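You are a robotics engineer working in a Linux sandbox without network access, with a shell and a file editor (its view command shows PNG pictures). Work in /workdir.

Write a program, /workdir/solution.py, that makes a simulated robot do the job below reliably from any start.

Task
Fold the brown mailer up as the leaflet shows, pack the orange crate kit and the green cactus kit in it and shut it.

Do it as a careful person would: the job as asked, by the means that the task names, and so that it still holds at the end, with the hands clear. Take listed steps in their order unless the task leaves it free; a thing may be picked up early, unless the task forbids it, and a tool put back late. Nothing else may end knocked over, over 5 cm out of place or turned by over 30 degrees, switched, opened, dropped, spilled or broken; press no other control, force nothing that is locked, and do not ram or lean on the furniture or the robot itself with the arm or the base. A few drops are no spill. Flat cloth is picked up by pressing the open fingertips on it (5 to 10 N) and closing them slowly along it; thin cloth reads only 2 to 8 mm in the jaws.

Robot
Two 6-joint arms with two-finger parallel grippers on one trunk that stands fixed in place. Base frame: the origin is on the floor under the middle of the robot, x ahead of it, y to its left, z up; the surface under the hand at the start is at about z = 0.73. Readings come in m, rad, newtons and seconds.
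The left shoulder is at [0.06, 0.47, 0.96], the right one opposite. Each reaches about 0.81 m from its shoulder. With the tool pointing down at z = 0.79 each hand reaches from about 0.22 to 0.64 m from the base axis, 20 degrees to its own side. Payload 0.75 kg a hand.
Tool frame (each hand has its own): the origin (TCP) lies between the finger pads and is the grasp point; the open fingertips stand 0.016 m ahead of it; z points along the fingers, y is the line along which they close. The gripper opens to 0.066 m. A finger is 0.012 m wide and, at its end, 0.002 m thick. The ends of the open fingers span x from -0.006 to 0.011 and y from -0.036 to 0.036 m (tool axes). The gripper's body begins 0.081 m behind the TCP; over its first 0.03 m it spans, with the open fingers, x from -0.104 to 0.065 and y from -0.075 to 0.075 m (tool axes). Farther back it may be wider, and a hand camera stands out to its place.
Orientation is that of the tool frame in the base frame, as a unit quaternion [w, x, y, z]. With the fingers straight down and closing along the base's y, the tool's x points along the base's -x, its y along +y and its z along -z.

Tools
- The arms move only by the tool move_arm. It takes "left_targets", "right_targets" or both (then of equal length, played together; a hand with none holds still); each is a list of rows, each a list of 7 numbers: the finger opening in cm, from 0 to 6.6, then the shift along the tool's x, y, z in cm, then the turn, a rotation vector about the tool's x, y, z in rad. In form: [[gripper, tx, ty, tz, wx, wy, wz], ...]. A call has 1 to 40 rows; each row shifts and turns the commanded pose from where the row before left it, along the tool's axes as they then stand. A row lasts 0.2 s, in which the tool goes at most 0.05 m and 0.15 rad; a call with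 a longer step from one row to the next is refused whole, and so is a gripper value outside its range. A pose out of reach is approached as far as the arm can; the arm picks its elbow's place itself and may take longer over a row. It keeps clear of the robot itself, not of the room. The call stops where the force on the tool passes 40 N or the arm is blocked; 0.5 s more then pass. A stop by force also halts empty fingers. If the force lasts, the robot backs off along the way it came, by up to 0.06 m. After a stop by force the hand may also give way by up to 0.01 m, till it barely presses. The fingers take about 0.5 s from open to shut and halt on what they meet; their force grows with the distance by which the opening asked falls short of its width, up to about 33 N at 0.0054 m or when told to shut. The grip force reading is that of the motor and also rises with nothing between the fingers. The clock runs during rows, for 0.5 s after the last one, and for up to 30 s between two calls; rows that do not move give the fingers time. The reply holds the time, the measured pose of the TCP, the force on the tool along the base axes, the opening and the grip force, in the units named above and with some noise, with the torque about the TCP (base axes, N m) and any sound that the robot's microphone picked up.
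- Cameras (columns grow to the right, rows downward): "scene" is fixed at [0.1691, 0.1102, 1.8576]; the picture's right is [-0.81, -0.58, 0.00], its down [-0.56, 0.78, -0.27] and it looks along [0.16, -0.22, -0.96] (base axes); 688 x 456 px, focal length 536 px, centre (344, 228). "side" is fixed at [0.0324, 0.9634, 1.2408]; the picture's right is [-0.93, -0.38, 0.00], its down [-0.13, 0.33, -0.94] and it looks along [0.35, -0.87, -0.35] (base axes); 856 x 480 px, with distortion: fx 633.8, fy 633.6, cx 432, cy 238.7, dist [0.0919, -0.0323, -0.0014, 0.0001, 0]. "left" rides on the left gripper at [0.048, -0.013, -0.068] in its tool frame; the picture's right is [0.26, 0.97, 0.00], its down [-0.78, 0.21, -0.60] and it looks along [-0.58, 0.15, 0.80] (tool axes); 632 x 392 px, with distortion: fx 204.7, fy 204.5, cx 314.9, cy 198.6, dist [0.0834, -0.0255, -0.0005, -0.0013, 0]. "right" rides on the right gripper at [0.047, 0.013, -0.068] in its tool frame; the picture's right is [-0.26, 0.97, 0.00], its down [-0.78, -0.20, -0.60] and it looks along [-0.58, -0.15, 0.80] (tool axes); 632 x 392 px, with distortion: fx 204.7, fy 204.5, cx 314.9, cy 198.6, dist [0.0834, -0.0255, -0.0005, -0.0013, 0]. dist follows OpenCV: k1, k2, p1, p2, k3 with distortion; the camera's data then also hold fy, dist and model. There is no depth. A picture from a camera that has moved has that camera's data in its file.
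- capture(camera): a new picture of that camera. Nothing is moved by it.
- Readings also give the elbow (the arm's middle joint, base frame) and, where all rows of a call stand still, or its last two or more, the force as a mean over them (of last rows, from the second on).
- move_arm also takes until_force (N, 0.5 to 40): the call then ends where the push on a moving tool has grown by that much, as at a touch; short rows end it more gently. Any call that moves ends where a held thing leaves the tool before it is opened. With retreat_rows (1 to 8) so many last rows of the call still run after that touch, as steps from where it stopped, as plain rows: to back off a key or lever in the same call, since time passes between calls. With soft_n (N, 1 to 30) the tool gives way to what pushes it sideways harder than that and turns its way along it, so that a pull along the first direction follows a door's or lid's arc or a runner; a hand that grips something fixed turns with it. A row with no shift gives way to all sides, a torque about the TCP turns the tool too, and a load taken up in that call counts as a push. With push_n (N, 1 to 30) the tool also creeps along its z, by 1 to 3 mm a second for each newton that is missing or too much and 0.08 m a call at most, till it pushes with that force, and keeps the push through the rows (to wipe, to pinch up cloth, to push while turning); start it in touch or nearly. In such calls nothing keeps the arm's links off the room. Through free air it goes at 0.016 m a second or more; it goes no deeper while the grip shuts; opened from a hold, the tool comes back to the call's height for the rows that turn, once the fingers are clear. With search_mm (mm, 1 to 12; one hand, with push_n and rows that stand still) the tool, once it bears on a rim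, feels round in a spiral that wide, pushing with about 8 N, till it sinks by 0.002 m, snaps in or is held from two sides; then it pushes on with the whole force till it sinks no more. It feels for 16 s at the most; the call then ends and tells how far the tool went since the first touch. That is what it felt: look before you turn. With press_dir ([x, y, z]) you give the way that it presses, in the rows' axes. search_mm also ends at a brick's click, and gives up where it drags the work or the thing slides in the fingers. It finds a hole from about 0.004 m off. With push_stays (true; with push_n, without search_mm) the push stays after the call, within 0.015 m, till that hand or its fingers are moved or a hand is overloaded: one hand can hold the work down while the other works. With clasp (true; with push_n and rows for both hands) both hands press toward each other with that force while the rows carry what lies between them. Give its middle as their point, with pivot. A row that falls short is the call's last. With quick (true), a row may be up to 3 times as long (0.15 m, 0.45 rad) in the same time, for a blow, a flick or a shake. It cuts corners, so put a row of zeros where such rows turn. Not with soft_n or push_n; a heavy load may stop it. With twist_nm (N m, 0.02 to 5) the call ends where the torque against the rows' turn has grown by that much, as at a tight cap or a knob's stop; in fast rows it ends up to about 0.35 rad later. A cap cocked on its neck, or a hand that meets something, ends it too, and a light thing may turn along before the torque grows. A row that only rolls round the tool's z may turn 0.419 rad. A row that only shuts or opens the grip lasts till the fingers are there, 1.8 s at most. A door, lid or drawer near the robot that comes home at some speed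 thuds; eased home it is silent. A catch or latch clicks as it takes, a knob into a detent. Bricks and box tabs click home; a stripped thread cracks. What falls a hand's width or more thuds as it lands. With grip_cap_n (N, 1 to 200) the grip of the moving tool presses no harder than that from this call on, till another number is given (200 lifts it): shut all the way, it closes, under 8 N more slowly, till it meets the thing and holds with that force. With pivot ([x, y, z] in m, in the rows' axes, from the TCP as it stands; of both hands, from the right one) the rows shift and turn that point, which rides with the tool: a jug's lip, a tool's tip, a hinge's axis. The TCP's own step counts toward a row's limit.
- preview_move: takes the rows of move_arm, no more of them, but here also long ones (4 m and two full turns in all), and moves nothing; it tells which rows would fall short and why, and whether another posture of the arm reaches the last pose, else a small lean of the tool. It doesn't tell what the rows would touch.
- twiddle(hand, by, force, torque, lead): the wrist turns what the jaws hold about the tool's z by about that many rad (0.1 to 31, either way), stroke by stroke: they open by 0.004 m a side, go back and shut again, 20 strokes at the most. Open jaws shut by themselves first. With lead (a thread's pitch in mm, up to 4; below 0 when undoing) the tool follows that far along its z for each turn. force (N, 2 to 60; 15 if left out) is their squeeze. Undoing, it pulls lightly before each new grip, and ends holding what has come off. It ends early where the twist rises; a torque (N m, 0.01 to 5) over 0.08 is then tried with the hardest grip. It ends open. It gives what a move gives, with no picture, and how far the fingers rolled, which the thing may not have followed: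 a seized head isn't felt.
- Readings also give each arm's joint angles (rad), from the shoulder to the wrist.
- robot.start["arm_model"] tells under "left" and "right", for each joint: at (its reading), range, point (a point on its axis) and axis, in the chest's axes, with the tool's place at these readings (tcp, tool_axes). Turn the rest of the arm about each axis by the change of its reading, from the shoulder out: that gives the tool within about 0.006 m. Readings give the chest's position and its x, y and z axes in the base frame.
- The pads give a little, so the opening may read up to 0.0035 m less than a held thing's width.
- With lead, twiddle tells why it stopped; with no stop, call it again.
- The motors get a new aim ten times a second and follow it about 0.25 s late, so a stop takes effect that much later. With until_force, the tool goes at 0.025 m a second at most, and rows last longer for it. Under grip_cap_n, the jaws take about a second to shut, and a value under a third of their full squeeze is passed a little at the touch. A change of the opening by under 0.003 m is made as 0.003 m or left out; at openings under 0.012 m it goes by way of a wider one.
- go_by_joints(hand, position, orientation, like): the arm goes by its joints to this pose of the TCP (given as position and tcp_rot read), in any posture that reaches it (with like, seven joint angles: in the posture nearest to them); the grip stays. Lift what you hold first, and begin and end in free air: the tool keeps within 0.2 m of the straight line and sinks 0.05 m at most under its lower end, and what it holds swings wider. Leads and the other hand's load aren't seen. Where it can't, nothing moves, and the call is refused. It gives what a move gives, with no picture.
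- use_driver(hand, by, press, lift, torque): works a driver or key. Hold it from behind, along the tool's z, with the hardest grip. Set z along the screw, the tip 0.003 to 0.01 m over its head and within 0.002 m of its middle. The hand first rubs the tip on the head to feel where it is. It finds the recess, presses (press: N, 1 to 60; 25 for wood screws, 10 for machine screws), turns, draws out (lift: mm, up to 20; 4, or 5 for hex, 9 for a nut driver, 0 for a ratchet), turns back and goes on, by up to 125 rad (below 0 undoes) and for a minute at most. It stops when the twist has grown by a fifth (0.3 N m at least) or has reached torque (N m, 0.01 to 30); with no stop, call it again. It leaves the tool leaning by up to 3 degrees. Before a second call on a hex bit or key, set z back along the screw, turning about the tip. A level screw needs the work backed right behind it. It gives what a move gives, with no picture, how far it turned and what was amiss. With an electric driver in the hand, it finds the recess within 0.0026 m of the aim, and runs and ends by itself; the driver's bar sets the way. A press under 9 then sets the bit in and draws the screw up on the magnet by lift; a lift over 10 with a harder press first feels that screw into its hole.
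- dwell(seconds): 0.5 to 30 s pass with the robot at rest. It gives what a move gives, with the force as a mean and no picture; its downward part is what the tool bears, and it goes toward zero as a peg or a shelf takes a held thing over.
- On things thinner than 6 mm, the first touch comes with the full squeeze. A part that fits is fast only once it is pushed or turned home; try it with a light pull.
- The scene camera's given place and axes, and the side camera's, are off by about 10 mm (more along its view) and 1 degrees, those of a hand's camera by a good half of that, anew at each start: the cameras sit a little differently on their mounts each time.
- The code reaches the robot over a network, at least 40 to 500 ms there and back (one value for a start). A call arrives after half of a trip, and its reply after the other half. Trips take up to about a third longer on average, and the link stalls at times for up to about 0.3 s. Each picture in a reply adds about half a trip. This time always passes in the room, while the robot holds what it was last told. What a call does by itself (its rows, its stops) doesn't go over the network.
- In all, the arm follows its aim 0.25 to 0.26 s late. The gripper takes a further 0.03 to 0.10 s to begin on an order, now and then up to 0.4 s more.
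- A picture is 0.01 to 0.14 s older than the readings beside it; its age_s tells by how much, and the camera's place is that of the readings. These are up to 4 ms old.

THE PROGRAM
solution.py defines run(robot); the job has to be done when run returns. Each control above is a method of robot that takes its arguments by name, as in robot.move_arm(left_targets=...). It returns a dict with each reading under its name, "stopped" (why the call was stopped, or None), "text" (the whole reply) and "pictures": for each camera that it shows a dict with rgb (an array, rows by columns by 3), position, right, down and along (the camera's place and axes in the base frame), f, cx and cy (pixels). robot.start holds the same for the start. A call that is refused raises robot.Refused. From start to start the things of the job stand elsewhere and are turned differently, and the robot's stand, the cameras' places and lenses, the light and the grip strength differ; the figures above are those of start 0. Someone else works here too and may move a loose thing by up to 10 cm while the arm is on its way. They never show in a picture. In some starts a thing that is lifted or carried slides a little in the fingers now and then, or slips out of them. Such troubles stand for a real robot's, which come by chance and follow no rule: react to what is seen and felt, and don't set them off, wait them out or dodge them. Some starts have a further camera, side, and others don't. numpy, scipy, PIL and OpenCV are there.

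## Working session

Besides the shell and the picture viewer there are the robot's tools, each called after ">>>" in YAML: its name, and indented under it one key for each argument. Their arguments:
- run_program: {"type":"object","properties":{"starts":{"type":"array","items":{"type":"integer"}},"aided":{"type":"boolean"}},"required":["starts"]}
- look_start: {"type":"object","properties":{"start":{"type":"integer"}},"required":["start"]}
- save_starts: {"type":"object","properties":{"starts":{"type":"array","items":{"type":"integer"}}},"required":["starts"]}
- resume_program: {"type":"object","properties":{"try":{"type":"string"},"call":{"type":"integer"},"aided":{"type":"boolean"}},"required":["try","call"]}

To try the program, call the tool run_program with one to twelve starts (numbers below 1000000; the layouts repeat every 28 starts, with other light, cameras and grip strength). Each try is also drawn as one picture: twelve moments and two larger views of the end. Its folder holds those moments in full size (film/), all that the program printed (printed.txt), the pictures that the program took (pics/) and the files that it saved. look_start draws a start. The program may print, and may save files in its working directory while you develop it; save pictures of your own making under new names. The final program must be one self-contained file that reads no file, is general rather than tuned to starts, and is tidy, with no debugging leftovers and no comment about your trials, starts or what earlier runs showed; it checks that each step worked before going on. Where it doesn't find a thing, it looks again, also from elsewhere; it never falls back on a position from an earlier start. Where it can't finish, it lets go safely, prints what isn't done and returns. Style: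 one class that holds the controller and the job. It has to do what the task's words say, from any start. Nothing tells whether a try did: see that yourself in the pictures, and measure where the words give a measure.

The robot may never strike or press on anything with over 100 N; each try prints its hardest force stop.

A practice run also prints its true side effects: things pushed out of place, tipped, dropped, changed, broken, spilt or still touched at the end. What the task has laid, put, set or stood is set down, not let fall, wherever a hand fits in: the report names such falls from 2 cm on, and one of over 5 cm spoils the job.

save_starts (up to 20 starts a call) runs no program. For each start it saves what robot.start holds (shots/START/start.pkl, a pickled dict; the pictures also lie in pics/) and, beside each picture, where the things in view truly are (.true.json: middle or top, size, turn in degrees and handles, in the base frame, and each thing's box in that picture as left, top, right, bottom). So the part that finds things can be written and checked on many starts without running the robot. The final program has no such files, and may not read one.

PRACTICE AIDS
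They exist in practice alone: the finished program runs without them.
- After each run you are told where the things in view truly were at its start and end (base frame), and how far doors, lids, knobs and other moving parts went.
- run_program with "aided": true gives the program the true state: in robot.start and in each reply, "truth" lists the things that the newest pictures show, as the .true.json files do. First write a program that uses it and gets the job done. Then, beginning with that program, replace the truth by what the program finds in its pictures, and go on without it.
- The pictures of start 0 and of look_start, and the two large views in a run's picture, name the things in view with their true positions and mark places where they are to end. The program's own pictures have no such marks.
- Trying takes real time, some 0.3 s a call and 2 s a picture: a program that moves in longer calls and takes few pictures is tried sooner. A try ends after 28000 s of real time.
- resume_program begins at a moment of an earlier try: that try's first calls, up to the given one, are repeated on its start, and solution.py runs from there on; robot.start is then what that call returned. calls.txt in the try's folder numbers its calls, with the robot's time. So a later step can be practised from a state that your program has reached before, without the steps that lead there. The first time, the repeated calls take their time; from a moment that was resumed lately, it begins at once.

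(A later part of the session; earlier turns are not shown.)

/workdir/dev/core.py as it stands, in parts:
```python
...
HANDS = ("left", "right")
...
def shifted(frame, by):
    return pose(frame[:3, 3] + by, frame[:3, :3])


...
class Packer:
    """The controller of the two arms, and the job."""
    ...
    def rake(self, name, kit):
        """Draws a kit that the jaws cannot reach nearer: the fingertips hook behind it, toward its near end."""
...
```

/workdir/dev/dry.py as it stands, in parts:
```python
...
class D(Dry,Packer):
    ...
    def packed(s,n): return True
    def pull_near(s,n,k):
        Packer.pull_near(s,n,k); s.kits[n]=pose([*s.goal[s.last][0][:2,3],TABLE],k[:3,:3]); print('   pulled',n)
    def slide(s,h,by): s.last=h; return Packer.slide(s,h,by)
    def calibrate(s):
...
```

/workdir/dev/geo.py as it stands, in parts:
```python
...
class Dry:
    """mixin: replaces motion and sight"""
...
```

```bash
cd /workdir && cat src/r_walls.py src/s_sides.py
```

```text
# Where the box stands for its walls, for rolling its sides and for packing: each is limited by the arms' reach.
WALLS_AT, EARS_AT, SIDES_AT, PACKING_AT = (0.387, -0.05), (0.4, -0.04), (0.397, -0.028), (0.365, -0.015)
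# Pushing the lid over from behind. By the back wall's angle: the fingertip's radius, azimuth, slope and roll.
PUSH = np.array([(42, 104, 189, 14, 24), (60, 90, 196, 16, 22), (80, 72, 201, 22, 24), (100, 60, 202, 23, 24),
                 (120, 55, 205, 28, 24), (140, 52, 206, 33, 27), (170, 50, 207, 39, 28)], float)


class Walls:
    def lift_lid(self):
        """Bends a wing up as a handle and lifts the lid and the back wall by it."""
        def handle(back, gap=0, depth=22):
            point = self.on("right", "wing", (76.5 + depth, 180, 1.5), {"back": back, "wing": 90})
            return self.spot("right", point, 90, 84 - 0.62 * back, 0), gap

        key = self.swinger("right", "wing", 183, 90)
        self.fly(gap=OPEN, left=self.spot("left", (100, 100, 120), 160, 70, 70),
                 right=self.spot("right", (150, 120, 90), 180, 79, 90))
        self.hold("left", (40, 170), 150, 57, 60)
        self.fold.update(back=0, lid=0)
        if self.fold["right wing"] < 20:
            self.pry("right", key, 55.5, 80, 9)
            self.fold["right wing"] = 36
        self.fly(gap=OPEN, right=key(75, 45, 15)[0])
        self.look("right wing")
        expect(self.fold["right wing"] > 15, "the wing did not come up")
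        self.move(speed=0.15, right=[key(72, 8), key(45, 12)])
        self.move(speed=0.08, right=[key(45, 35, gap=0.06), key(45, 55, gap=0.05), key(45, 70, gap=0.04),
                                     handle(0, 0.02, 30), handle(0, 0.012)])
        self.fold["right wing"] = 90
        expect(self.pinch("right"), "the jaws missed the wing")
        self.lift("left", by=30)
        self.hold("left", (55, -20), 175, 58, 0)
        self.move(speed=0.07, rest=10, right=[handle(a) for a in np.linspace(0, 98, 11)[1:]])
        self.move(speed=0.07, right=[handle(a) for a in np.linspace(98, 45, 6)[1:]])
        self.grip("right", 0.03)
        self.fold.update({"back": 42, "right wing": 52})
        self.move(right=(handle(45)[0] @ pose(mm(0, 0, -60)), 0.05))
        self.stand_by("right")
        self.look("back", "right wing")
        if self.fold["back"] > 30:
            self.drag("left", WALLS_AT, 0.006)
        self.lift("left", by=50)
        self.stand_by("left")
        return self.fold["back"] > 30

    def lever_front(self):
        """Starts the front wall: one fingertip stands on the floor while the other squeezes the edge and tilts up."""
        def edge(radius, height=0, **force):
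            return self.swinger("right", "front", 45, -90, 81)(radius, 0, height, **force)

        def tilted(angle, gap=0.065):
            tool = self.spot("right", (0, 0, 0), 90, 87.4 + angle, -90)[:3, :3]
            across = tool[:, 1] * np.sign(tool[:, 1] @ out)
            return pose(pad - across * 0.033 if angle < 0 else pad - out * 0.0655 + mm(0, 0, 3) + across * gap / 2, tool)

        self.fly(gap=OPEN, left=self.spot("left", (170, -20, 110), 180, 80, 0),
                 right=[self.spot("right", (130, -20, 130), 180, 85, 0), self.spot("right", (60, -80, 80), 90, 85, -90),
                        edge(72.5, 25)[0]])
        self.look()
        self.move(speed=0.04, right=[edge(72.5), edge(72.5, down=9), edge(70, push=2, down=5), edge(55, push=3, down=5)])
        self.probe("at edge")
        out, down, tip = self.toward("right", [0, -1, 0]), np.array([0, 0, -19.0]), self.tip("right")
        pad = np.r_[(tip[:3, 3] + tip[:3, 1] * np.sign(tip[:3, 1] @ out) * 0.033)[:2], TABLE]
        self.move(right=[(tilted(-5), OPEN, down / 2), (tilted(-2), OPEN, down), (tilted(0), OPEN, down)])
        for top in (26, 36, 36):
            self.move(grip=9, right=(tilted(0), 0.044, down))
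            gap = self.readings["right_finger_gap"]
            self.move(grip=15, spin=0.5, rest=2, right=[(tilted(a, gap), 0.044, down) for a in np.linspace(1.5, top, 7)])
            self.move(spin=0.6, right=[(tilted(top - 14, gap), 0.044, down), (tilted(top - 20), OPEN, down),
                                       (tilted(0), OPEN, down)])
        self.move(grip=200, speed=0.1, right=[tilted(0), shifted(tilted(0), out * 0.008 + mm(0, 0, 50))])
        self.fold["front"] = 23
        self.fly(right=[self.spot("right", (110, -70, 100), 90, 85, -90), self.spot("right", (160, -20, 130), 180, 85, 0)])
        self.look("front")
        return self.fold["front"] > 12

    def fold_back(self):
        """Pushes the back wall far over; the lid meets the holding hand and bends back instead of going along."""
        def at(angle, x=48):
            radius, *tool = (np.interp(angle, PUSH[:, 0], column) for column in PUSH.T[1:])
            point = self.on("right", "back", (x, 56.5 + radius, -3), {"back": angle})
            push = np.interp(angle, [start, 90, 115, 130], [0, 2, 2.5, 5])
            return self.spot("right", point, *tool), 0, push * self.toward("right", turn(0, angle)[:, 2])

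        start = min(self.fold["back"], self.fold["back"] + self.fold["lid"] / 2)
        self.fly(gap=0, right=[self.spot("right", (170, 0, 120), 190, 60, 60),
                               self.spot("right", (180, 80, 110), 190, 30, 40), at(start - 10, 170)[0]],
                 left=[self.spot("left", (130, -30, 110), 180, 80, 0), self.spot("left", (30, -45, 80), 90, 65, -90)])
        self.hold("left", (0, -40), 90, 56, -90, force=20)
        self.drag("left", WALLS_AT, 0.025)
        self.move(speed=0.1, right=[at(start - 10, 160)[0], at(start - 10)[0]])
        self.move(speed=0.07, rest=15, right=[at(a) for a in np.linspace(start, 165, 14)])
        self.move(speed=0.1, right=[at(a)[0] for a in np.linspace(165, 66, 8)[1:]])
        self.move(right=at(66, 170)[0])
        self.fold.update(back=74, lid=-10)
        self.lift("left", by=75)
        self.fly(left=self.spot("left", (60, -95, 85), 90, 79, -90), right=self.spot("right", (190, 40, 120), 190, 40, 50))
        self.look("back", "lid")
        return self.fold["back"] > 64

    def fold_front(self):
        """Sweeps the front wall up and presses it far over, until it stays nearly upright."""
        def at(angle, gap=OPEN, off=0, depth=14):
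            key = self.swinger("left", "front", 55, -90)
            if angle >= 79:
                return key(63.5 - depth, angle, gap=gap)[:2]
            frame = key(63.5, angle, gap=gap)[0]
            across = frame[:3, 1] * np.sign(frame[2, 1])
            frame = shifted(frame, (frame[:3, 2] * depth - across * off) / 1000)
            return shifted(frame, [0, 0, max(TABLE + 0.001 - frame[2, 3] + across[2] * gap / 2, 0)]), gap

        def push(angle):
            force = np.interp(angle, [start, start + 12], [0, 3]) * turn(0, -angle)[:, 2]
            force[1] += np.interp(angle, [20, 35, 70], [1.5, 2, 0])
            return *at(angle, np.interp(angle, [40, 90], [OPEN, 0.025])), self.toward("left", force)

        self.fly(left=self.spot("left", (55, -95, 85), 90, 79, -90),
                 right=[self.spot("right", (180, 30, 120), 190, 45, 55), self.spot("right", (100, 20, 90), 180, 55, 80)])
        self.hold("right", (70, 24), 178, 56, 83, force=21)
        for force in (14, 20, 25, 30):
            start = min(self.fold["front"], 70)
            self.move(speed=0.1, left=[at(start, off=9, depth=-25), at(start, off=9)])
            self.move(speed=0.07, left=[push(a) for a in np.linspace(start, 157, 16)])
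            self.move(rest=8, left=(*at(157, 0.025), [0, 0, -force]))
            self.probe(f"press {force}")
            self.move(speed=0.08, left=[at(a, 0.025) for a in np.linspace(157, 68, 6)] + [at(68, 0.04, depth=-25)])
            self.fold.update({"front": 84, "left front ear": -30, "right front ear": -30})
            self.look("front", "left front ear", "right front ear")
            if self.fold["front"] >= 84:
                break
        self.fly(left=[self.spot("left", (130, -70, 130), 90, 79, -90), self.spot("left", (170, -20, 140), 180, 80, 0)])
        self.lift("right", by=20)
        self.move(right=self.beside("right", self.goal["right"][0], 45, -20, 60))
        self.stand_by(*HANDS)
        self.look("front")
        return self.fold["front"] >= 80

    def hold_floor(self, hand, x, y, slope, place, within):
        """Stands two fingertips on the floor between the walls, and keeps the box in its place."""
        self.fly(gap=0.026, **{hand: [self.spot(hand, (150, 0, 130), 180, 60, 90),
                                      self.spot(hand, (x + 25, y, 120), 172, slope, 180)]})
        self.hold(hand, (x, y), 172, slope, 180, gap=0.026, force=18)
        self.drag(hand, place, within)

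    def leave_floor(self, hand):
        self.lift(hand, by=100)
        self.fly(**{hand: self.spot(hand, (150, 0, 130), 180, 60, 90)})

    def fold_ears(self, hand):
        """Folds one end's ears in, and lays the wing flat again that served as a handle."""
        wing, ears = own(hand, "wing"), [own(hand, wall + " ear") for wall in ("back", "front")]
        self.hold_floor(OTHER[hand], 5, -10, 72, EARS_AT, 0.012)
        if self.fold[wing] > 14:
            self.fly(**{hand: self.spot(hand, (190, 20, 190), 180, 60, 20)})
            self.crease(hand, "wing", (112, 186), 232, 1, -32, -2, 86 - self.fold["back"])
            self.stand_by(hand)
        self.fly(gap=0, **{hand: self.spot(hand, (190, 30, 85), 180, 31, 25)})
        for wall, ear in zip(("back", "front"), ears):
            if self.fold[ear] < 55:
                self.fold_ear(hand, wall)
        self.leave_floor(OTHER[hand])
        self.stand_by(*HANDS)
        self.look(wing, *ears, "back", "front")
        return self.fold[wing] < 14 and min(self.fold[ear] for ear in ears) > 55

    def fold_ear(self, hand, wall):
        ear, sign = wall + " ear", 1 if wall == "back" else -1

        def at(angle, *by):
            lean = np.interp(angle, [0, 40], [self.fold[wall], 83])
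            point = self.on(hand, ear, (128, sign * 79, -3), {ear: angle, wall: lean})
            point[2] = 22
            frame = self.spot(hand, point, 180 + sign * np.interp(angle, [0, 90, 170], [8, -5, -24]), 35, 25)
            return self.beside(hand, frame, *by) if by else frame

        start = self.angle(hand, ear) - 22
        self.fly(gap=0, **{hand: at(start, *ray(start + 12) * [40, -40 * sign], 20)})
        self.look(wall)
        self.move(speed=0.15, **{hand: at(start)})
        for part in np.array_split(np.linspace(start + 15, 174, 14), 4):
            self.move(speed=0.07, **{hand: [at(a) for a in part]})
            self.probe("ear")
            expect(self.lag(hand) < 0.02 and self.lag(OTHER[hand]) < 0.015, f"the {ear} is stuck")
        self.move(speed=0.06, **{hand: [at(a) for a in np.linspace(174, 70, 5)[1:]]})
        self.move(**{hand: at(70, 70, 0, 35)})
        self.fold[own(hand, ear)] = 87
        self.fold[wall] -= 6
class Sides:
    def raise_side(self, hand):
        """Pries a side flap up and swings it against the ears; it springs back to where the jaws can get under it."""
        def under(outer, top, inner, along):
            x, z = ([88, 1.5] + 63 * ray(outer) + 7 * ray(outer + top)
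                    + along * ray(outer + top + inner) + 3.5 * ray(outer + top + inner - 90))
            return self.spot(hand, (x, 0, max(z, 3)), 180, 45, 90)

        outer, top, inner = flap = [own(hand, name) for name in SIDE_FLAP]
        self.pry(hand, self.swinger(hand, "inner", 0, 90), 62, 46, 8)
        self.flat -= set(flap)
        self.touched.update(flap)
        self.fold[inner] = 10
        first = under(0, 0, 10, 56)
        self.fly(gap=0, **{hand: [self.spot(hand, (250, 0, 55), 180, 55, 90), self.beside(hand, first, 24, 0, -5)]})
        self.move(speed=0.07, **{hand: [raised(first, -5), under(2, 3, 20, 50), under(8, 6, 26, 42), under(20, 8, 30, 38),
                                        under(40, 8, 30, 38), under(60, 8, 28, 38), under(80, 8, 28, 38)]})
        self.move(speed=0.12, **{hand: [under(60, 5, 20, 38), under(40, 0, 15, 38), under(30, 0, 10, 42)]})
        self.fold.update({outer: 32, top: 6, inner: 19})
        self.fly(gap=0.057, **{hand: [self.beside(hand, under(30, 0, 10, 42), 45, 0, -10),
                                      self.spot(hand, (255, -10, 90), 180, 50, 90)]})
        self.look(outer, inner)
        expect(self.fold[outer] >= 18, "the side flap did not come up")

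    def on_strip(self, hand, outer, slope, back=0, gap=0, push=0):
        """A key frame with the inner wall between the fingers and their tips at the outer wall's top crease."""
        x, z = [88, 1.5] + 63 * ray(outer) + (back - 1) * ray(slope)
        frame = self.spot(hand, (x, -18, z), 180, slope, 90) @ pose(rotation=turn(1, min(11 - 0.3 * slope, 0)))
        return frame, gap / 1000, self.toward(hand, -push * np.insert(ray(outer), 1, 0))

    def curl_side(self, hand):
        """Clamps the inner wall and the narrow top strip as one, and bends the crease that they hang on."""
        def at(*key, **more):
            return self.on_strip(hand, *key, **more)

        start = self.angle(hand, "outer")
        slope = np.clip(start + max(self.angle(hand, "top") + self.angle(hand, "inner") - 22, 8), 42, 75)
        self.move(speed=0.1, **{hand: [at(start, slope + 10, 85, 60), at(start, slope + 8, 40, 56),
                                       at(start, slope + 2, 0, 40), at(start, slope, 0, 14)]})
        expect(self.pinch(hand), "the jaws missed the side flap")
        self.move(spin=0.5, rest=2, **{hand: [at(start - 3, slope + 15, push=2), at(24, 76, push=3),
                                              at(14, 88, push=3), at(8, 96, push=2)]})
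        self.probe("twist")
        self.move(speed=0.1, **{hand: [at(22, 86), at(38, 84)]})
        self.fold.update({own(hand, "outer"): 38, own(hand, "top"): 44, own(hand, "inner"): 12})

    def let_side_go(self, hand):
        self.grip(hand, 0.04)
        self.fold[own(hand, "outer")] = 30
        self.move(speed=0.15, **{hand: self.on_strip(hand, 36, 80, 75, 50)})
        self.fly(gap=0.057, **{hand: [self.spot(hand, (225, -10, 115), 180, 60, 90), self.spot(hand, (215, 0, 70), 180, 47, 90)]})
        self.look(own(hand, "outer"), own(hand, "inner"))
        expect(self.angle(hand, "top") + self.angle(hand, "inner") > 35, "the side flap did not curl")

    def hold_upright(self, hand, wall, force):
        """Pinches a wall's folded ear from above, draws the wall upright by it and presses the ear on the floor.

        Without a force it eases the wall back instead, to where friction keeps it.
        """
        ear, sign = wall + " ear", 1 if wall == "back" else -1

        def at(angle, height=0):
            point = self.on(hand, ear, (123, sign * (89 - 2.5 * sign), 1.5), {wall: angle, ear: 90})
            frame = self.spot(hand, point + [0, -0.18 * height, height], 180, 90, -90)
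            return frame @ pose(rotation=turn(1, angle - 70 if wall == "back" else 82 - angle))

        self.fly(gap=0.056, **{hand: at(self.fold[wall], 45)})
        self.look(wall)
        start = self.fold[wall]
        self.move(speed=0.12, **{hand: [self.beside(hand, at(start), 3, 0, 0), (at(start), 0.012)]})
        expect(self.pinch(hand), f"the jaws missed the {ear}")
        self.move(speed=0.04, spin=0.3, rest=1,
                  **{hand: [(at(a), 0, [0, 0, -max(force, 4) * n / 3]) for n, a in enumerate(np.linspace(start, 94, 4))]})
        self.fold[wall] = 91
        if not force:
            self.move(speed=0.02, spin=0.15, rest=1, **{hand: at(90)})
            self.fold[wall] = 87

    def leave_ear(self, hand):
        frame = self.goal[hand][0]
        self.move(**{hand: frame})
        self.grip(hand, 0.038)
        self.move(speed=0.1, **{hand: frame @ pose(mm(0, 0, -60))})

    def across_side(self, hand, pad, slope, gap, force=(0, 0)):
        """A key frame with the jaws across a side wall; the outer fingertip and the force are given as (x, z)."""
        x, z = pad + gap / 2 * ray(slope + 90)
        frame = self.spot(hand, (x, np.interp(slope, [46, 57, 85], [8, -16, -9]), z), 180, slope, 90)
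        frame = frame @ pose(rotation=turn(1, np.interp(slope, [50, 80], [-5, -21])))
        return frame, gap / 1000, self.toward(hand, [force[0], 0, force[1]])

    def behind_side(self, hand, outer, slope, below, push):
        """A key frame with the outer fingertip behind the outer wall, so far below its top."""
        pad = [88, 1.5] + 63 * ray(outer) + 1.5 * ray(outer - 90) - below * ray(max(slope, outer))
        return self.across_side(hand, pad, slope, 57, push * ray(outer + 90))

    def astride_side(self, hand, height, slope, gap, down=2.0, inward=0.0):
        return self.across_side(hand, np.array([89.5, height]), slope, gap, (-inward, -down))

    def close_side(self, hand):
        """Comes in low: the upper fingertip tips the inner wall over the ears, which brings the outer wall against them."""
        entry = [self.across_side(hand, np.array(pad), 44, 57) for pad in ((220, 16), (160, 16))]
        self.fly(gap=0.057, **{hand: entry[0][0]})
        self.move(speed=0.08, **{hand: entry[1:] + [self.behind_side(hand, *key) for key in (
            (26, 44, 8, 1), (40, 44, 10, 1.5), (52, 46, 12, 1.5))]})
        self.fold.update({own(hand, "outer"): 80, own(hand, "top"): 54, own(hand, "inner"): 20,
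                          own(hand, "back ear"): 86, own(hand, "front ear"): 86})
        self.probe("closed")

    def roll_over(self, hand):
        """The lower fingertip stands the outer wall up, the upper one swings the inner wall down behind the ears."""
        self.move(speed=0.08, **{hand: [self.behind_side(hand, *key) for key in (
            (70, 50, 13, 1.5), (82, 54, 14, 2), (91, 57, 16, 2.5))]})
        self.probe("up")
        self.fold.update({own(hand, "outer"): 90, own(hand, "top"): 81, own(hand, "inner"): 98,
                          own(hand, "back ear"): 90, own(hand, "front ear"): 90})
        for keys in (((46, 65, 60, 1.5, 2), (34, 73, 55, 2, 1.5), (26, 81, 47, 2, 1), (21, 89, 38, 2, 0)),
                     ((20, 92, 32, 1, 0), (20, 88, 24, 1, 0), (20, 85, 18, 1, 0), (20, 85, 14, 1, 0))):
            self.move(speed=0.04, spin=0.3, **{hand: [self.astride_side(hand, *key) for key in keys]})
            self.probe("in")
            expect(self.lag(hand) < 0.018, "the side wall does not roll")

    def clamp_side(self, hand, force=0, lean=0):
        """Shuts the jaws on a rolled side wall and leaves them, without force, where they have got to."""
        frame = self.astride_side(hand, 22, 90 + lean, 10)[0]
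        self.move(**{hand: (frame, None, [0, 0, -force])})
        expect(0.005 < self.grip(hand, 0) < 0.014, "the side wall does not close")
        self.move(**{hand: pose(self.tip(hand)[:3, 3], frame[:3, :3])})
        self.probe("clamped")

    def rock(self, hand):
        """Rocks the clamped jaws inward: that shears the inner wall down, and its tabs find their slots as it is let go."""
        def at(lean, force):
            return pose(point, self.astride_side(hand, 22, 90 + lean, 10)[0][:3, :3]), None, [0, 0, -force]

        point = self.goal[hand][0][:3, 3]
        self.move(spin=0.3, rest=2, **{hand: [(self.goal[hand][0], None, [0, 0, -6]), at(8, 7)]})
        self.probe("rocked")
        self.move(spin=0.3, **{hand: at(5, 3)})
        self.grip(hand, 0.022)
        self.move(**{hand: at(0, 0)})
        self.probe("opened")

    def carry(self, hand, place):
        """Moves the box by a finished side wall to a place, and turns it square."""
        self.clamp_side(hand)
        held = inv(self.mailer()) @ self.goal[hand][0]
        self.state[PART["mailer"]] = *place, rad(-90)
        self.doubt(0.004, 2)
        self.move(speed=0.06, spin=0.3, **{hand: self.mailer() @ held})
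        self.grip(hand, 0.03)

    def tamp(self, hand):
        """Presses on a rolled wall from above, harder and harder, until its tabs drop in."""
        rim = self.spot(hand, (84.5, -7, 67), 180, 86, 90) @ pose(rotation=turn(1, -21))
        self.grip(hand, 0)
        self.fly(**{hand: raised(rim, 14)})
        for force in (4, 8, 14, 20):
            self.move(speed=0.04, rest=2, **{hand: [rim, (rim, 0, [0, 0, -force])]})
            self.probe(f"tamp {force}")
            if "click" in self.heard:
                break
        self.lift(hand, by=30)

    def fold_side(self, hand):
        """Stands the outer wall up, rolls the inner wall over the ears and presses its tabs into the floor.

        The walls must stand upright for that. Until a finished side keeps them so, the other hand holds
        the back wall during the roll, and then draws the front wall's ear into the lightly clamped side.
        """
        holder, first, self.heard = OTHER[hand], not self.latched, ""
        self.hold_floor(holder, 15 if first else 24, -17, 68, SIDES_AT, 0.008 if first else 0.02)
        self.fly(gap=OPEN, **{hand: self.spot(hand, (190, -20, 110), 180, 80, 90)})
        if self.angle(hand, "outer") < 18:
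            self.raise_side(hand)
        else:
            self.fly(gap=0.057, **{hand: self.spot(hand, (255, -10, 90), 180, 50, 90)})
        self.curl_side(hand)
        if first:
            self.lift(holder, by=100)
            self.fly(gap=0.04, **{holder: [self.spot(holder, (70, -40, 140), 180, 85, 150),
                                           self.spot(holder, (90, -40, 140), 180, 90, 0)]})
            if self.fold["front"] < 86:
                self.hold_upright(holder, "front", 0)
                self.leave_ear(holder)
                self.probe("front")
            self.hold_upright(holder, "back", 13)
            self.probe("back")
        self.let_side_go(hand)
        self.close_side(hand)
        self.roll_over(hand)
        for _ in range(6):
            if "click" not in self.heard:
                self.clamp_side(hand, lean=-5)
                self.rock(hand)
        self.grip(hand, 0.022)
        self.move(speed=0.1, **{hand: (raised(self.goal[hand][0], 62), 0.03)})
        if "click" not in self.heard:
            self.tamp(hand)
        if "click" in self.heard:
            self.latched.add(hand)
        if first:
            self.leave_ear(holder)
            self.fly(**{holder: self.spot(holder, (140, -40, 140), 180, 90, 0)})
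        else:
            self.leave_floor(holder)
        self.stand_by(holder)
        if hand in self.latched:
            self.fly(gap=0.04, **{hand: self.astride_side(hand, 85, 90, 10)[0]})
            self.look()
            self.carry(hand, SIDES_AT if first else PACKING_AT)
            self.lift(hand, by=70)
        self.fly(**{hand: self.spot(hand, (150, -25, 130), 180, 80, 80)})
        self.stand_by(hand)
        self.look(*(own(hand, name) for name in SIDE_FLAP), "back", "front")
        return hand in self.latched
```

```bash
cd /workdir && cat dev/geo.py; cat dev/DRY; cat dev/LG; cat solution.py | tail -90
```

```text
"""dry run: kinematics and clearances of the job's paths, no simulator"""
import pickle,os
from core import *
import core
from scipy.spatial import cKDTree
np.set_printoptions(precision=1,suppress=True,linewidth=190)
def boxpts(x,y,z,step=8):
    g=[np.linspace(a,b,max(2,int((b-a)/step)+1)) for a,b in(x,y,z)]
    P=np.stack(np.meshgrid(*g),-1).reshape(-1,3)
    return P[np.any([np.isin(P[:,i],(g[i][0],g[i][-1])) for i in range(3)],0)]
def parts(hand,gap):
    out={}
    for s,n in((1,'f+'),(-1,'f-')):
        P=[]
        for d in np.r_[0:30:2,30:98:5]:
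            w=4.8+min(d,75)*.31; t=2+min(d,75)*.39
            for u in np.linspace(-1,1,5):
                P+= [(u*w,s*gap*500,-d),(u*max(4.8,w*.45),s*(gap*500+t),-d)]
        out[n]=np.array(P)
    out['rail']=boxpts((-23,17),(-75,75),(-131,-97))
    out['d405']=np.vstack([boxpts((-110,-62),(-22,22),(-166,-100)),boxpts((-62,-20),(-15,15),(-150,-125))])
    out['cam']=boxpts((34,60),np.array((-12,12))+13*SIDE[hand],(-104,-80))
    out['body']=boxpts((-25,25),(-30,30),(-230,-131),12)
    return {k:v/1000 for k,v in out.items()}
def panel_pts(name,step=.003):
    o=np.array(PANELS[name][3],np.float32)/1000; lo,hi=o.min(0),o.max(0)
    G=np.stack(np.meshgrid(*[np.linspace(a,b,int((b-a)/step)+2) for a,b in zip(lo,hi)]),-1).reshape(-1,2)
    G=G[[cv2.pointPolygonTest(o*1000,tuple(map(float,g*1000)),True)>-.1 for g in G]]
    return np.c_[G,np.full(len(G),.0015)]
PP={n:panel_pts(n) for n in PANELS}; TREES={n:cKDTree(p) for n,p in PP.items()}
def clear(hand,T,gap,M,fold,lim=8,skip=()):
    res={}; F=panel_frames(fold)
    for k,P in parts(hand,gap).items():
        W=apply(T,P)
        if k[0]!='f':
            z=(W[:,2].min()-TABLE)*1000
            if z<lim: res[k,'table']=z
        d=np.hypot(np.maximum(W[:,0]-.18,0),np.maximum(W[:,2]-.835,0)).min()*1000
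        if d<lim+5: res[k,'plate']=d
        for n in PANELS:
            if n in skip or (k[0]=='f' and np.allclose(F[n],np.eye(4))): continue
            d=TREES[n].query(apply(inv(M@F[n]),W),distance_upper_bound=.03)[0].min()*1000-1.5
            if d<(lim if k[0]!='f' else lim/2): res[k,n]=d
    return res
def hands_apart(A,B):
    a,b=[np.vstack([apply(T,p) for p in parts(h,g).values()]) for h,(T,g) in zip(HANDS,(A,B))]
    return cKDTree(a).query(b)[0].min()*1000
def draw(items,M,fold,views=((-90,35),(0,10),(-90,90)),size=520,scale=1000,centre=(0,.02,.08)):
    ims=[]; F=panel_frames(fold)
    for az,el in views:
        e=np.array([np.cos(rad(az))*np.cos(rad(el)),np.sin(rad(az))*np.cos(rad(el)),np.sin(rad(el))]); r=np.array([-np.sin(rad(az)),np.cos(rad(az)),0]); u=np.cross(e,r)
        px=lambda P:np.round(np.c_[(P-centre)@r,-(P-centre)@u]*scale+size/2).astype(np.int32)
        im=np.full((size,size,3),255,np.uint8)
        for n in PANELS: cv2.polylines(im,[px(apply(F[n],corners(n,.0015)))],True,(30,90,160),1,cv2.LINE_AA)
        for h,T,g in items:
            for k,P in parts(h,g).items(): cv2.polylines(im,[cv2.convexHull(px(apply(inv(M)@T,P)))],True,(200,0,0) if h=='left' else (0,130,0),1,cv2.LINE_AA)
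        ims.append(im)
    return np.hstack(ims)
class R0:
    class Refused(Exception): pass
    def __init__(s,n): s.start=pickle.load(open(f'/workdir/shots/{n%28}/start.pkl','rb'))
class Dry:
    """mixin: replaces motion and sight"""
    verbose=True
    def begin(s,x,y,yaw): s.state[-3:]=x,y,rad(yaw); s.rows=0; s.n=0; s.cmd={}; s.snaps=[]
    def p(s,*a): print(*a)
    def move(s,speed=.2,spin=.65,rest=0,free=False,**paths):
        import traceback
        extra={k:paths.pop(k) for k in list(paths) if k not in HANDS}
        rows={h:s.sampled(h,p if isinstance(p,list) else [p],speed,spin) for h,p in paths.items()}
        N=max(map(len,rows.values())); s.rows+=N+rest+3; s.n+=1; worst={}; msg=[]; hh=ca=1e3; lo={h:np.full(6,9.) for h in rows}; hi={h:-lo[h] for h in rows}; jump=0
        for i in range(N):
            for h,r in rows.items():
                s.goal[h]=T,g,f=r[min(i,len(r)-1)]; q=inverse(inv(s.shoulder[h])@T,s.joints[h]); jump=max(jump,np.abs(q-s.joints[h]).max()); s.joints[h]=s.planned[h]=q
                lo[h]=np.minimum(lo[h],q); hi[h]=np.maximum(hi[h],q)
                s.cmd[h]=s.shoulder[h]@forward(q+GIVE*(forward(q)[1].T@f))[0],g
                for k,d in clear(h,T,g,s.mailer(),s.fold).items(): worst[(h[0],)+k]=min(d,worst.get((h[0],)+k,99))
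            hh=min(hh,hands_apart(*[s.goal[h][:2] for h in HANDS]))
            if hh<70 and len(s.cmd)==2: ca=min(ca,hands_apart(*[s.cmd[h] for h in HANDS]))
        for h in rows:
            if lo[h][2]<.55: msg.append(f'{h} REACH q3={lo[h][2]:.2f}')
            if lo[h][4]<.26 and hi[h][4]>-.26: msg.append(f'{h} SING q5={lo[h][4]:.2f}..{hi[h][4]:.2f}')
            if hi[h][1]>1.14: msg.append(f'{h} Q2LIM {hi[h][1]:.2f}')
            if hi[h][4]>2.1 or lo[h][4]<-1.75: msg.append(f'{h} Q5LIM')
            for j in(3,5):
                if max(hi[h][j],-lo[h][j])>2.9: msg.append(f'{h} Q{j+1}LIM {lo[h][j]:.2f}..{hi[h][j]:.2f}')
        if jump>.45: msg.append(f'JUMP {jump:.2f}')
        if hh<20 or ca<12: msg.append(f'HANDS {hh:.0f} cmd {ca:.0f}')
        st=[f'{f.name}:{f.lineno}' for f in traceback.extract_stack()[:-1] if f.name not in('<module>','run','attempt','fly')][-2:]
        c=' '.join(f"{a}.{b}/{''.join(w[0] for w in n.split()) if ' ' in n else n}={d:.0f}" for (a,b,n),d in worst.items())
        if s.verbose or msg or c: print(s.n,'>'.join(st),''.join(h[0] for h in rows),N,*msg,c)
        s.snaps.append(([(h,*s.goal[h][:2]) for h in HANDS],s.mailer(),dict(s.fold)))
        return True
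    def tip(s,hand,joints=None,state=None): return s.shoulder[hand]@forward(s.joints[hand] if joints is None else joints)[0]
    def show(s,*ns,**k): cv2.imwrite('/workdir/tmp/a.png',np.vstack([draw(*s.snaps[n-1],**k) for n in ns]))
def cloud(hand,T,gap,every=3): return np.vstack([apply(T,p[::every]) for p in parts(hand,gap).values()])
def card(M,fold,raised=True):
    F=panel_frames(fold); P=[apply(M@F[n],PP[n][::2]) for n in PANELS if not np.allclose(F[n],np.eye(4))]
    return np.vstack(P) if P else np.zeros((0,3))
def kin_margin(d,h,T):
    q=inverse(inv(d.shoulder[h])@T,np.array([0,0,1.5,0,1.,0]))
    return min((q[2]-.55)*100,(1.15-q[1])*200,(abs(q[4])-.26)*100,(2.1-q[4])*100,(2.9-abs(q[5]))*100,(2.9-abs(q[3]))*100)
def search_holder(d,h,others,folds,ranges,n=1500,gap=0,top=5,z=3):
    """others: (pose,gap) of the other hand; folds: fold dicts; ranges: x,y,az,slope,roll"""
    o='left' if h=='right' else 'right'; M=d.mailer()
    TH=cKDTree(np.vstack([cloud(o,k[0],k[1]) for k in others])); C=np.vstack([card(M,f) for f in folds]+[np.full((1,3),9.)]); TC=cKDTree(C)
    PS=parts(h,gap); P=np.vstack([p[::3] for p in PS.values()]); B=np.vstack([p[::3] for k,p in PS.items() if k[0]!='f'])
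    def score(v):
        T=d.spot(h,(v[0],v[1],z),*v[2:]); k=kin_margin(d,h,T)
        if k<0: return (k,k,0,0,0)
        W=apply(T,P); b=apply(T,B)
        s=(k+15,TH.query(W,distance_upper_bound=.06)[0].min()*1000-8,TC.query(W,distance_upper_bound=.06)[0].min()*1000,min((b[:,2].min()-TABLE)*1000,np.hypot(np.maximum(W[:,0]-.18,0),np.maximum(W[:,2]-.835,0)).min()*1000))
        return (min(s),*s)
    R=np.array(ranges,float); rng=np.random.default_rng(0); V=rng.uniform(R[:,0],R[:,1],(n//2,5)); S=[score(v) for v in V]
    for it in range(10):
        best=np.argsort([-s[0] for s in S])[:12]; N=np.clip(V[rng.choice(best,n//20)]+rng.normal(0,1,(n//20,5))*(R[:,1]-R[:,0])*.06,R[:,0],R[:,1])
        V=np.vstack([V,N]); S+=[score(v) for v in N]
    shown=[]
    for i in np.argsort([-s[0] for s in S]):
        if all(np.abs((V[i]-u)/(R[:,1]-R[:,0]+1e-6)).max()>.25 for u in shown):
            shown.append(V[i]); print(np.round(V[i]),'min,kin+15,hand-8,card,table',np.round(S[i]))
            if len(shown)>=top: break
def best_orientation(d,h,point,fold,ranges,other=None,touch=(),n=500,gap=0,near=None):
    """orientation with most clearance; fingers may touch the panels in `touch`"""
    M=d.mailer(); F=panel_frames(fold); PS=parts(h,gap)
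    def tree(names): return cKDTree(np.vstack([apply(M@F[k],PP[k]) for k in names if not np.allclose(F[k],np.eye(4))]+[np.full((1,3),9.)]))
    TA=tree(PANELS); TF=tree([k for k in PANELS if k not in touch]); TH=cKDTree(cloud(*other)) if other else None
    B=np.vstack([p[::2] for k,p in PS.items() if k[0]!='f']); Fi=np.vstack([p[::2] for k,p in PS.items() if k[0]=='f'])
    def score(v):
        T=d.spot(h,point,*v); k=kin_margin(d,h,T); b=apply(T,B); f=apply(T,Fi)
        s=(k+12,TA.query(b,distance_upper_bound=.05)[0].min()*1000,TF.query(f,distance_upper_bound=.05)[0].min()*1000+12,(b[:,2].min()-TABLE)*1000,TH.query(b,distance_upper_bound=.06)[0].min()*1000-8 if TH else 99)
        return (min(min(s),25)-(0 if near is None else .08*norm(v-near)),*s)
    R=np.array(ranges,float); rng=np.random.default_rng(0); V=rng.uniform(R[:,0],R[:,1],(n//2,3)); S=[score(v) for v in V]
    for it in range(8):
        best=np.argsort([-s[0] for s in S])[:6]; N=np.clip(V[rng.choice(best,n//16)]+rng.normal(0,1,(n//16,3))*(R[:,1]-R[:,0])*.04,R[:,0],R[:,1])
        V=np.vstack([V,N]); S+=[score(v) for v in N]
    i=np.argmax([s[0] for s in S]); print(np.round(point),np.round(V[i]),'kin+12,body,finger+12,table,hand-8',np.round(S[i][1:])); return V[i]
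#!/bin/bash
python3 /workdir/dev/build.py; python3 /workdir/dev/dry.py "$@" 2>&1 | sed -E 's/ [lr].f[+-]\/[a-z]+=[-0-9]+//g' | awk '(NF>4) || /Error|Stop|pulled/' | cut -c1-170
#!/bin/bash
# LG run start [grep -v pattern] : compact log
f=$(ls -d /workdir/runs/$(printf %03d $((10#$1)))_start$2)/log.txt
sed -E 's/fold_side>//; s/ [0-9]+s / /; s/:[0-9]+ \|/ |/' $f | sed -E "s/ ($3)=-?[0-9]+//g" | cut -c1-${W:-150}
import sys; sys.path.insert(0,'/workdir/dev')
from run import *
def run(robot):
    Aided(robot).main()
```

```bash
cd /workdir && python3 - <<'E'
s=open('dev/dry.py').read()
old=s[s.index("    def pull_near"):s.index("    def slide")]
new='''    def rake(s,n,k):
        Packer.rake(s,n,k); a,b=s.raked[1][:3,3],s.raked[-1][:3,3]; s.kits[n]=shifted(k,(b-a)*[.85,.85,0]); print('   pulled',n,k[:2,3]*1000,'->',s.kits[n][:2,3]*1000,'slopes',[round(np.degrees(np.arcsin(-f[2,2]))) for f in s.raked])
    def move(s,**k):
        if traceback.extract_stack()[-2].name=='rake' and k.get('speed')==.06: s.raked=next(v for h,v in k.items() if h in HANDS)
        return Dry.move(s,**k)
    def resync(s,h): pass
    def view(s,h): return None
'''
s=s.replace(old,new)
open('dev/dry.py','w').write(s)
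E
time dev/DRY 1,2,3,5,7 0 4 2>&1 | grep -vE "^==" | head -80
```

```text
   pulled orange [574. 127.] -> [532.5 136.2] slopes [62, 70, 74, 74]
30 press_blank:1272>move:21 lr 11 HANDS 14 cmd 14 
31 try_move:1169>move:21 lr 6 HANDS 14 cmd 14 
32 try_move:1169>move:21 lr 9 HANDS 14 cmd 27 
   pulled green [575. 108.] -> [532.5 109.5] slopes [62, 70, 74, 74]
   pulled orange [583. 101.] -> [544.  117.9] slopes [62, 64, 72, 74]
   pulled orange [544.  117.9] -> [505.  134.9] slopes [70, 74, 74, 74]
   pulled green [594.  57.] -> [559.   81.1] slopes [54, 54, 64, 74]
   pulled green [559.   81.1] -> [523.9 105.1] slopes [62, 68, 74, 74]
   pulled green [649. 199.] -> [611.1 218.3] slopes [60, 66, 74, 74]
real	0m37.398s
user	0m37.201s
sys	0m0.100s
```

```bash
cd /workdir && cat dev/run.py; cat src/n_seeing.py src/n_tracking.py
```

```text
"""development harness: logging, checkpoints, and stand-ins for sight that use the truth"""
import pickle,os,glob,time,traceback
from core import *
import core
cv2.setNumThreads(1)
np.set_printoptions(precision=1,suppress=True,linewidth=170)
LONG={'front':'front wall','back':'back wall','lid':'lid','tuck':'tuck flap'}
for h in HANDS: LONG.update({f'{h} outer':f'{h} outer wall',f'{h} top':f'{h} wall top',f'{h} inner':f'{h} inner wall',f'{h} wing':f'{h} lid wing',f'{h} front ear':f'{h} front ear',f'{h} back ear':f'{h} back ear'})
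SHORT={n:(''.join(w[0] for w in n.split()) if ' ' in n else {'front':'F','back':'B','lid':'L','tuck':'T'}[n]) for n in LONG}
KITNAME={'orange':'orange crate kit','green':'green cactus kit'}
class Spy:
    def __init__(s,robot,dev): s._r=robot; s._d=dev; s.start=robot.start; s.Refused=robot.Refused
    def __getattr__(s,n):
        f=getattr(s._r,n)
        def g(**k):
            r=f(**k); s._d.spy(n,k,r); return r
        return g
class Logged(Packer):
    SKIP=('robot','out','log','pics','readings','truth','seen','fresh','t0')
    def __init__(s,robot):
        s.out=open('log.txt','w'); s.truth={}; s.seen={}; s.fresh={}; s.log=[]; s.pics=[]; s.ncall=0; s.nlook=0; s.step=0; s.names=None; s.t0=time.time()
        s.spy('start',{},robot.start); Packer.__init__(s,Spy(robot,s))
    def p(s,*a): print(*a,file=s.out,flush=True)
    def spy(s,n,k,r):
        if n!='start': s.ncall+=1
        if 'truth' in r:
            s.seen={t['name'].replace('brown mailer ',''):t for t in r['truth']}; s.truth.update(s.seen); s.fresh.update(s.seen)
        if r.get('stopped'): s.p('   STOPPED',s.where(),r['stopped'][:90])
        for l in r.get('text','').split('\n'):
            if n!='start' and any(w in l for w in('sound','heard','short','click','thud')): s.p('   TEXT',s.where(),l[:330])
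        if n=='capture':
            c=k['camera']; p=r['pictures'][c]; name=f'p{len(s.pics):03d}_{c}.png'; cv2.imwrite(name,p['rgb'][:,:,::-1])
            s.pics.append({a:b for a,b in p.items() if a!='rgb'}|dict(file=name,camera=c,look=s.nlook,step=s.step,names=s.names,where=s.where(),truth=dict(s.seen),joints={h:s.joints[h].copy() for h in HANDS},state=s.state.copy(),spread=s.spread.copy(),fold=dict(s.fold),latched=set(s.latched),unsure=s.unsure,gauge=getattr(s,'gauge',np.zeros(3)),tcp={h:s.read_tcp(h) for h in HANDS},gaps={h:s.readings[h+'_finger_gap'] for h in HANDS},shoulder=s.shoulder,ncall=s.ncall))
        else: s.log.append({a:b for a,b in r.items() if a not in('pictures','arm_model')}|dict(call=n,args=k,ncall=s.ncall,where=s.where(),aim=dict(getattr(s,'aim',{})),goal=dict(getattr(s,'goal',{})),state=getattr(s,'state',np.zeros(1)).copy()))
    def where(s):
        st=[f for f in traceback.extract_stack() if f.filename.endswith('core.py') and f.name not in('move','play','attempt','capture','fly','look','view','<listcomp>')]
        return '>'.join(f'{f.name}' for f in st[-2:])+(f':{st[-1].lineno}' if st else '')
    def save(s): pickle.dump((s.log,s.pics),open('log.pkl','wb'))
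    def angles(s,T): return ' '.join(f"{SHORT[n]}={T[l]['now']:.0f}" for n,l in LONG.items() if l in T and abs(T[l]['now'])>2.5)
    def q(s,tag='',T=None):
        m=s.truth.get('brown mailer')
        s.p(f"{s.ncall} {s.readings['clock']:.0f}s",tag,'|',*(['%.0f,%.0f,%.0f'%(m['centre'][0]*1000,m['centre'][1]*1000,m['yaw'])+(f" tilt{m['tilt']}" if m['tilt'] else ''),s.angles(T or s.seen)] if m else ['%.0f,%.0f,%.0f'%tuple(s.state[-3:]*[1e3,1e3,57.3]),' '.join(f'{SHORT[n]}={s.fold[n]:.0f}' for n in LONG if abs(s.fold[n])>2.5)]))
    def err(s,h):
        T=s.tip(h);G=s.goal[h][0]; e=s.mailer()[:3,:3].T@(T-G)[:3,3]*1000; return f"{h[0]}e{e[0]:.0f},{e[1]:.0f},{e[2]:.0f} g{s.readings[h+'_finger_gap']*1000:.1f}"
    def tab(s):
        o=''
        for h in HANDS:
            a=[s.truth.get(LONG[f'{h} {n}'],{}).get('now',0) for n in('outer','top','inner')]
            if sum(a)>235 and h not in s.latched:
                p=np.array([88,1.5])+63*ray(a[0])+7*ray(a[0]+a[1])+64.5*ray(sum(a)); o+=f' [o{a[0]:.1f} t{a[1]:.1f} tab {p[0]:.1f},{p[1]:.1f}]'
        return o+(' CLICK' if 'click' in s.heard else '')
    def probe(s,tag): s.mark(); s.q(f"  {tag} {s.err('left')} {s.err('right')}"+s.tab())
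    def mark(s):
        pickle.dump({k:v for k,v in s.__dict__.items() if k not in s.SKIP}|{'truth':s.truth},open(f'ck_{s.step:02d}_{s.readings["clock"]:.1f}.pkl','wb'))
    def resume(s):
        c=s.readings['clock']
        if c>0:
            n=os.getcwd().split('start')[-1].split('_')[0]
            f=min(sorted(glob.glob(f'/workdir/runs/*_start{n}/ck_*_*.pkl'))[::-1],key=lambda f:abs(float(f[:-4].split('_')[-1])-c))
            t=s.truth; s.__dict__.update(pickle.load(open(f,'rb'))); s.truth.update(t); s.note(s.readings); s.p('resumed',f,c)
    def main(s,until=99,skip=()):
        try:
            s.resume()
            for i,(what,*step) in enumerate(s.steps()):
                if i<s.step or i in skip: continue
                if i>until: break
                s.step=i; s.note(s.robot.dwell(seconds=.5)); s.mark(); s.p(f'== {i} {what} (call {s.ncall}, {s.readings["clock"]:.0f}s, real {time.time()-s.t0:.0f}s cpu {time.process_time():.0f}s)')
                s.attempt(what,*step); s.save()
            s.step=i; s.note(s.robot.dwell(seconds=.5)); s.mark(); s.p(f'== END (call {s.ncall}, {s.readings["clock"]:.0f}s, real {time.time()-s.t0:.0f}s cpu {time.process_time():.0f}s)')
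        except RuntimeError as e: s.p('GAVE UP',e)
        except Exception: s.p(traceback.format_exc()[-900:])
        finally: s.save()
    def true_place(s):
        m=s.truth['brown mailer']; return np.array([*m['centre'][:2],rad(m['yaw'])])
    def true_kit(s,name):
        t=s.truth[KITNAME[name]]; return pose([*t['centre'][:2],t['foot_top_z'][0]],turn(2,t['yaw']-90))
class Aided(Logged):
    """real sight; the truth is only logged"""
    gauge=np.zeros(3)
    def note_down(s,t): s.out.write('   '+t if len(t)<7 else '   '+t+'\n')
    def regauge(s): s.gauge=s.state[-3:]-s.true_place()
    def calibrate(s):
        ok=Packer.calibrate(s)
        if s.truth: s.regauge(); s.p('   gauge',s.gauge*[1000,1000,57.3])
        return ok
    def look(s,*names):
        s.nlook+=1; s.names=names; s.fresh={}; before=s.state[-3:].copy()
        try: return Packer.look(s,*names)
        finally:
            s.names=None; e=s.state[-3:]-(s.true_place()+s.gauge if s.truth else before); e=np.r_[e[:2]*1000,np.degrees(wrap(e[2]))]
            bad=' '.join(f'{SHORT[n]}~{s.fold[n]:.0f}' for n,l in LONG.items() if (abs(s.fold[n]-s.fresh[l]['now'])>(2.5 if n in('front','back') else 7) if l in s.fresh else n in names))
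            s.q(f'look{s.nlook} {s.where()} q{s.likeness:.2f}'+(f' E{e[0]:.0f},{e[1]:.0f},{e[2]:.0f}' if max(abs(e)*[1,1,2])>2.5 else '')+' '+bad,s.fresh)
    def kitlog(s,f,name,*a):
        s.nlook+=1; s.names=(name,); K=f(s,name,*a); s.names=None; t=s.truth.get(KITNAME[name])
        s.p('   '+f.__name__,name,(K[:2,3]*1000).round(),*(['err',(K[:2,3]-t['centre'][:2]-s.gauge[:2])*1000,'tilt',t['tilt']] if t else [])); return K
    def find_kit(s,*a): return s.kitlog(Packer.find_kit,*a)
    def locate_kit(s,*a): return s.kitlog(Packer.locate_kit,*a)
class Seeing:
    def capture(self, camera):
        """A picture, with what is needed to place its camera."""
        picture = dict(self.robot.capture(camera=camera)["pictures"][camera], camera=camera)
        picture["given"] = given_pose(picture)
        if camera in HANDS:
            picture["joints"] = self.joints[camera]
            picture["given"] = inv(self.read_tcp(camera) @ pose(FINGERTIP)) @ picture["given"]
        return picture

    def camera_pose(self, picture, state=None):
        state = self.state if state is None else state
        camera = picture["camera"]
        if camera in HANDS:
            return self.tip(camera, picture["joints"], state) @ nudge(state[PART[camera]][12:]) @ picture["given"]
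        return picture["given"] @ nudge(state[PART[camera]])

    def mailer(self, state=None):
        x, y, yaw = (self.state if state is None else state)[PART["mailer"]]
        return pose([x, y, TABLE], rot([0, 0, yaw]))

    def derivative(self, function, *parts):
        base = function(self.state)
        jacobian = np.zeros((len(base), len(self.state)))
        for part in parts:
            for i in range(PART[part].start, PART[part].stop):
                jacobian[:, i] = (function(self.state + 1e-5 * np.eye(len(self.state))[i]) - base) / 1e-5
        return jacobian

    def correct(self, jacobian, miss, noise):
        """A Kalman step."""
        gain = self.spread @ jacobian.T @ inv(jacobian @ self.spread @ jacobian.T + noise)
        self.state = self.state + gain @ miss
        self.spread = self.spread - gain @ jacobian @ self.spread
        self.spread = (self.spread + self.spread.T) / 2

    def doubt(self, shift, degrees):
        """The mailer may have moved by about so much."""
        part = PART["mailer"]
        self.spread[part, part] += np.diag([shift, shift, rad(degrees)]) ** 2
        self.unsure = np.maximum(self.unsure, [shift, rad(degrees)])

    def find_blank(self, picture, anywhere):
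        """Searches a picture for the flat blank, all over the table or near where it should be: its x, y and yaw."""
        x, y, yaw = self.state[PART["mailer"]]
        if anywhere:
            yaws, centre, reach = rad(np.arange(-180, 180, 3)), (0.4, -0.05), 0.4
        else:
            yaws, centre, reach = yaw + rad(np.arange(-9, 10, 1.5)), (x, y), 0.07
        return search_blank(picture, self.camera_pose(picture), yaws, centre, reach)[1:]

    def measure_flat(self, picture, guess=None):
        """Learns from a picture of the flat blank. Returns how well it matched."""
        def blank(state):
            return inv(self.camera_pose(picture, state)) @ self.mailer(state)

        def deviation(state):
            change = inv(expected) @ blank(state)
            return np.r_[change[:3, 3], rotvec(change[:3, :3])]

        expected = blank(self.state)
        jacobian = self.derivative(deviation, picture["camera"], "mailer")
        floor = np.diag(mm(0.4, 0.4, 0.4, 1.5, 1.5, 1.5) ** 2)
        spread = jacobian @ self.spread @ jacobian.T + floor
        start = np.zeros(6)
        if guess is not None:
            start = deviation(np.r_[self.state[:-3], guess])
        rough = np.sqrt(spread[0, 0] + spread[1, 1]) > 0.003
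        scales = (6, 6, 4, 4, 3, 3, 2, 2, 1.4, 1, 1) if rough else (3, 2, 2, 1.4, 1, 1)
        move, information, likeness = fit_blank(picture, expected @ nudge(start), spread, scales)
        if likeness > ALIKE:
            noise = inv(information + 1e-3 * inv(spread))
            change = nudge(start) @ nudge(move)
            miss = np.r_[change[:3, 3], rotvec(change[:3, :3])] + noise @ inv(spread) @ move
            self.correct(jacobian, miss, noise + floor)
        return likeness

    def measure_fingers(self, pictures):
        """Learns the camera's mount from where the open fingertips show in its pictures."""
        picture, hand = pictures[0], pictures[0]["camera"]

        def tips(state):
            return inv(nudge(state[PART[hand]][12:]) @ picture["given"])

        def expected(state):
            return pixels(picture, apply(tips(state), TIP_CORNERS)).ravel()

        bright = np.max([p["rgb"][..., 0] for p in pictures], 0).astype(np.float32)
        miss = find_tip_corners(picture, bright, tips(self.state)).ravel() - expected(self.state)
        jacobian, noise = self.derivative(expected, hand), 0.8 ** 2 * np.eye(8)
        if miss @ inv(jacobian @ self.spread @ jacobian.T + noise) @ miss < 60:
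            self.correct(jacobian, miss, noise)
        return miss
# The gripper as blocks in the fingertips' frame (mm): two corners of each. A finger's y counts from its pad.
FINGER = [((-6, -1, 1), (6, 3, 0)), ((-29, -1, -72), (29, 32, -100))]
BLOCKS = [((-26, -77, -95), (24, 77, -135)), ((-116, -24, -98), (-20, 24, -168)), ((-50, -45, -130), (45, 45, -245))]
CAMERA_BLOCK = ((25, -30, -66), (66, 30, -104))


def block(corners_, gap=0.0):
    return np.stack(np.meshgrid(*np.linspace(*corners_, 4).T), -1).reshape(-1, 3) / 1000 + [0, gap / 2, 0]


class Tracking:
    def robot_parts(self, hand):
        """Clouds of points whose hulls cover an arm: its fingers first."""
        tip, q = self.tip(hand), self.joints[hand]
        finger = np.vstack([block(part, self.readings[hand + "_finger_gap"]) for part in FINGER])
        parts = [apply(tip, part) for part in (finger, finger * [1, -1, 1], *map(block, BLOCKS + [CAMERA_BLOCK]))]
        elbow = apply(self.shoulder[hand], rot([0, 0, q[0]]) @ rot([0, q[1] + UPPER_ARM_BEND, 0]) @ [0, 0, UPPER_ARM])
        ball = 0.04 * np.array([(np.cos(a) * ray(b)).tolist() + [np.sin(a)] for a in (-1, 0, 1) for b in range(0, 360, 45)])
        return parts + [np.vstack([ball + end for end in (elbow, apply(tip, [0, 0, -HAND - FINGERTIP[2]]))])]

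    def view(self, camera):
        """A picture, and the part of it that the robot leaves free."""
        view = self.capture(camera)
        back = inv(self.camera_pose(view))
        free = np.zeros(view["rgb"].shape[:2], np.uint8)
        free[4:-4, 4:-4] = 1
        for hand in HANDS:
            for part in self.robot_parts(hand)[:2 if hand == camera else None]:
                points = apply(back, part)
                at = np.clip(pixels(view, points[points[:, 2] > 0.005]), -5000, 5000).astype(np.int32)
                if len(at) > 2:
                    cv2.fillConvexPoly(free, cv2.convexHull(at), 0)
        return dict(view, back=back, free=cv2.erode(free, np.ones((7, 7) if camera in HANDS else (3, 3))))

    def look(self, *names):
        """Sees where the mailer stands and how its creases are; the named ones may be far from what is expected."""
        self.touched.update(names)
        views = [with_edges(self.view(camera)) for camera in ("scene", *HANDS)]
        expect(self.track(views, names), "the mailer is not to be seen")
        return views

    def track(self, views, names):
        """Fits the mailer to the views: near where it should be or, failing that, farther and farther off.

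        If the named creases were to be bent, it is also tried whether they have stayed as they were.
        """
        def fit(start, fold):
            expected = np.r_[place, rad([fold[name] for name in NAMES[1:]])]
            shape = fit_shape(views, start, expected, slack)
            if norm((shape - start)[:3] * [1, 1, 0.15]) > 0.005:
                shape = fit_shape(views, shape, expected, slack)
            return likeness_of(views, shape), shape

        fixed = {own(hand, part) for hand in self.latched for part in (*LATCHED, "front", "back")} | self.flat
        slack = np.array([0.7 if name in fixed | {"floor"} else 15 if name in names else 3 for name in NAMES])
        sure = np.maximum.reduce([slack, slack[PARENTS], slack[PARENTS[PARENTS]]]) < 4
        place = self.state[PART["mailer"]]
        hoped = np.r_[place, rad([self.fold[name] for name in NAMES[1:]])]
        best = (0.07, None)
        for shift, swing in (3 * np.array(self.unsure), (0.12, rad(45)), (0.14, np.pi)):
            start = search_place(views[:1] if shift > 0.06 else views, hoped, 0.2 + 0.8 * sure, shift, swing)
            fits = [best, fit(start, self.fold)]
            if any(abs(self.fold[name] - self.last_seen[name]) > 15 for name in names):
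                likeness, shape = fit(start, self.last_seen)
                self.note_down(f"hoped {fits[1][0]:.2f} unchanged {likeness:.2f}")
                fits.append((likeness - 0.03, shape))
            best = max(fits, key=lambda one: one[0])
            if best[0] > 0.13:
                break
        self.likeness, shape = best
        if shape is not None:
            self.state[PART["mailer"]], self.unsure = shape[:3], UNSURE
            self.fold.update(dict(zip(NAMES[1:], np.degrees(shape[3:]))) | dict.fromkeys(self.flat, 0.0))
            self.last_seen = dict(self.fold)
        return shape is not None
```

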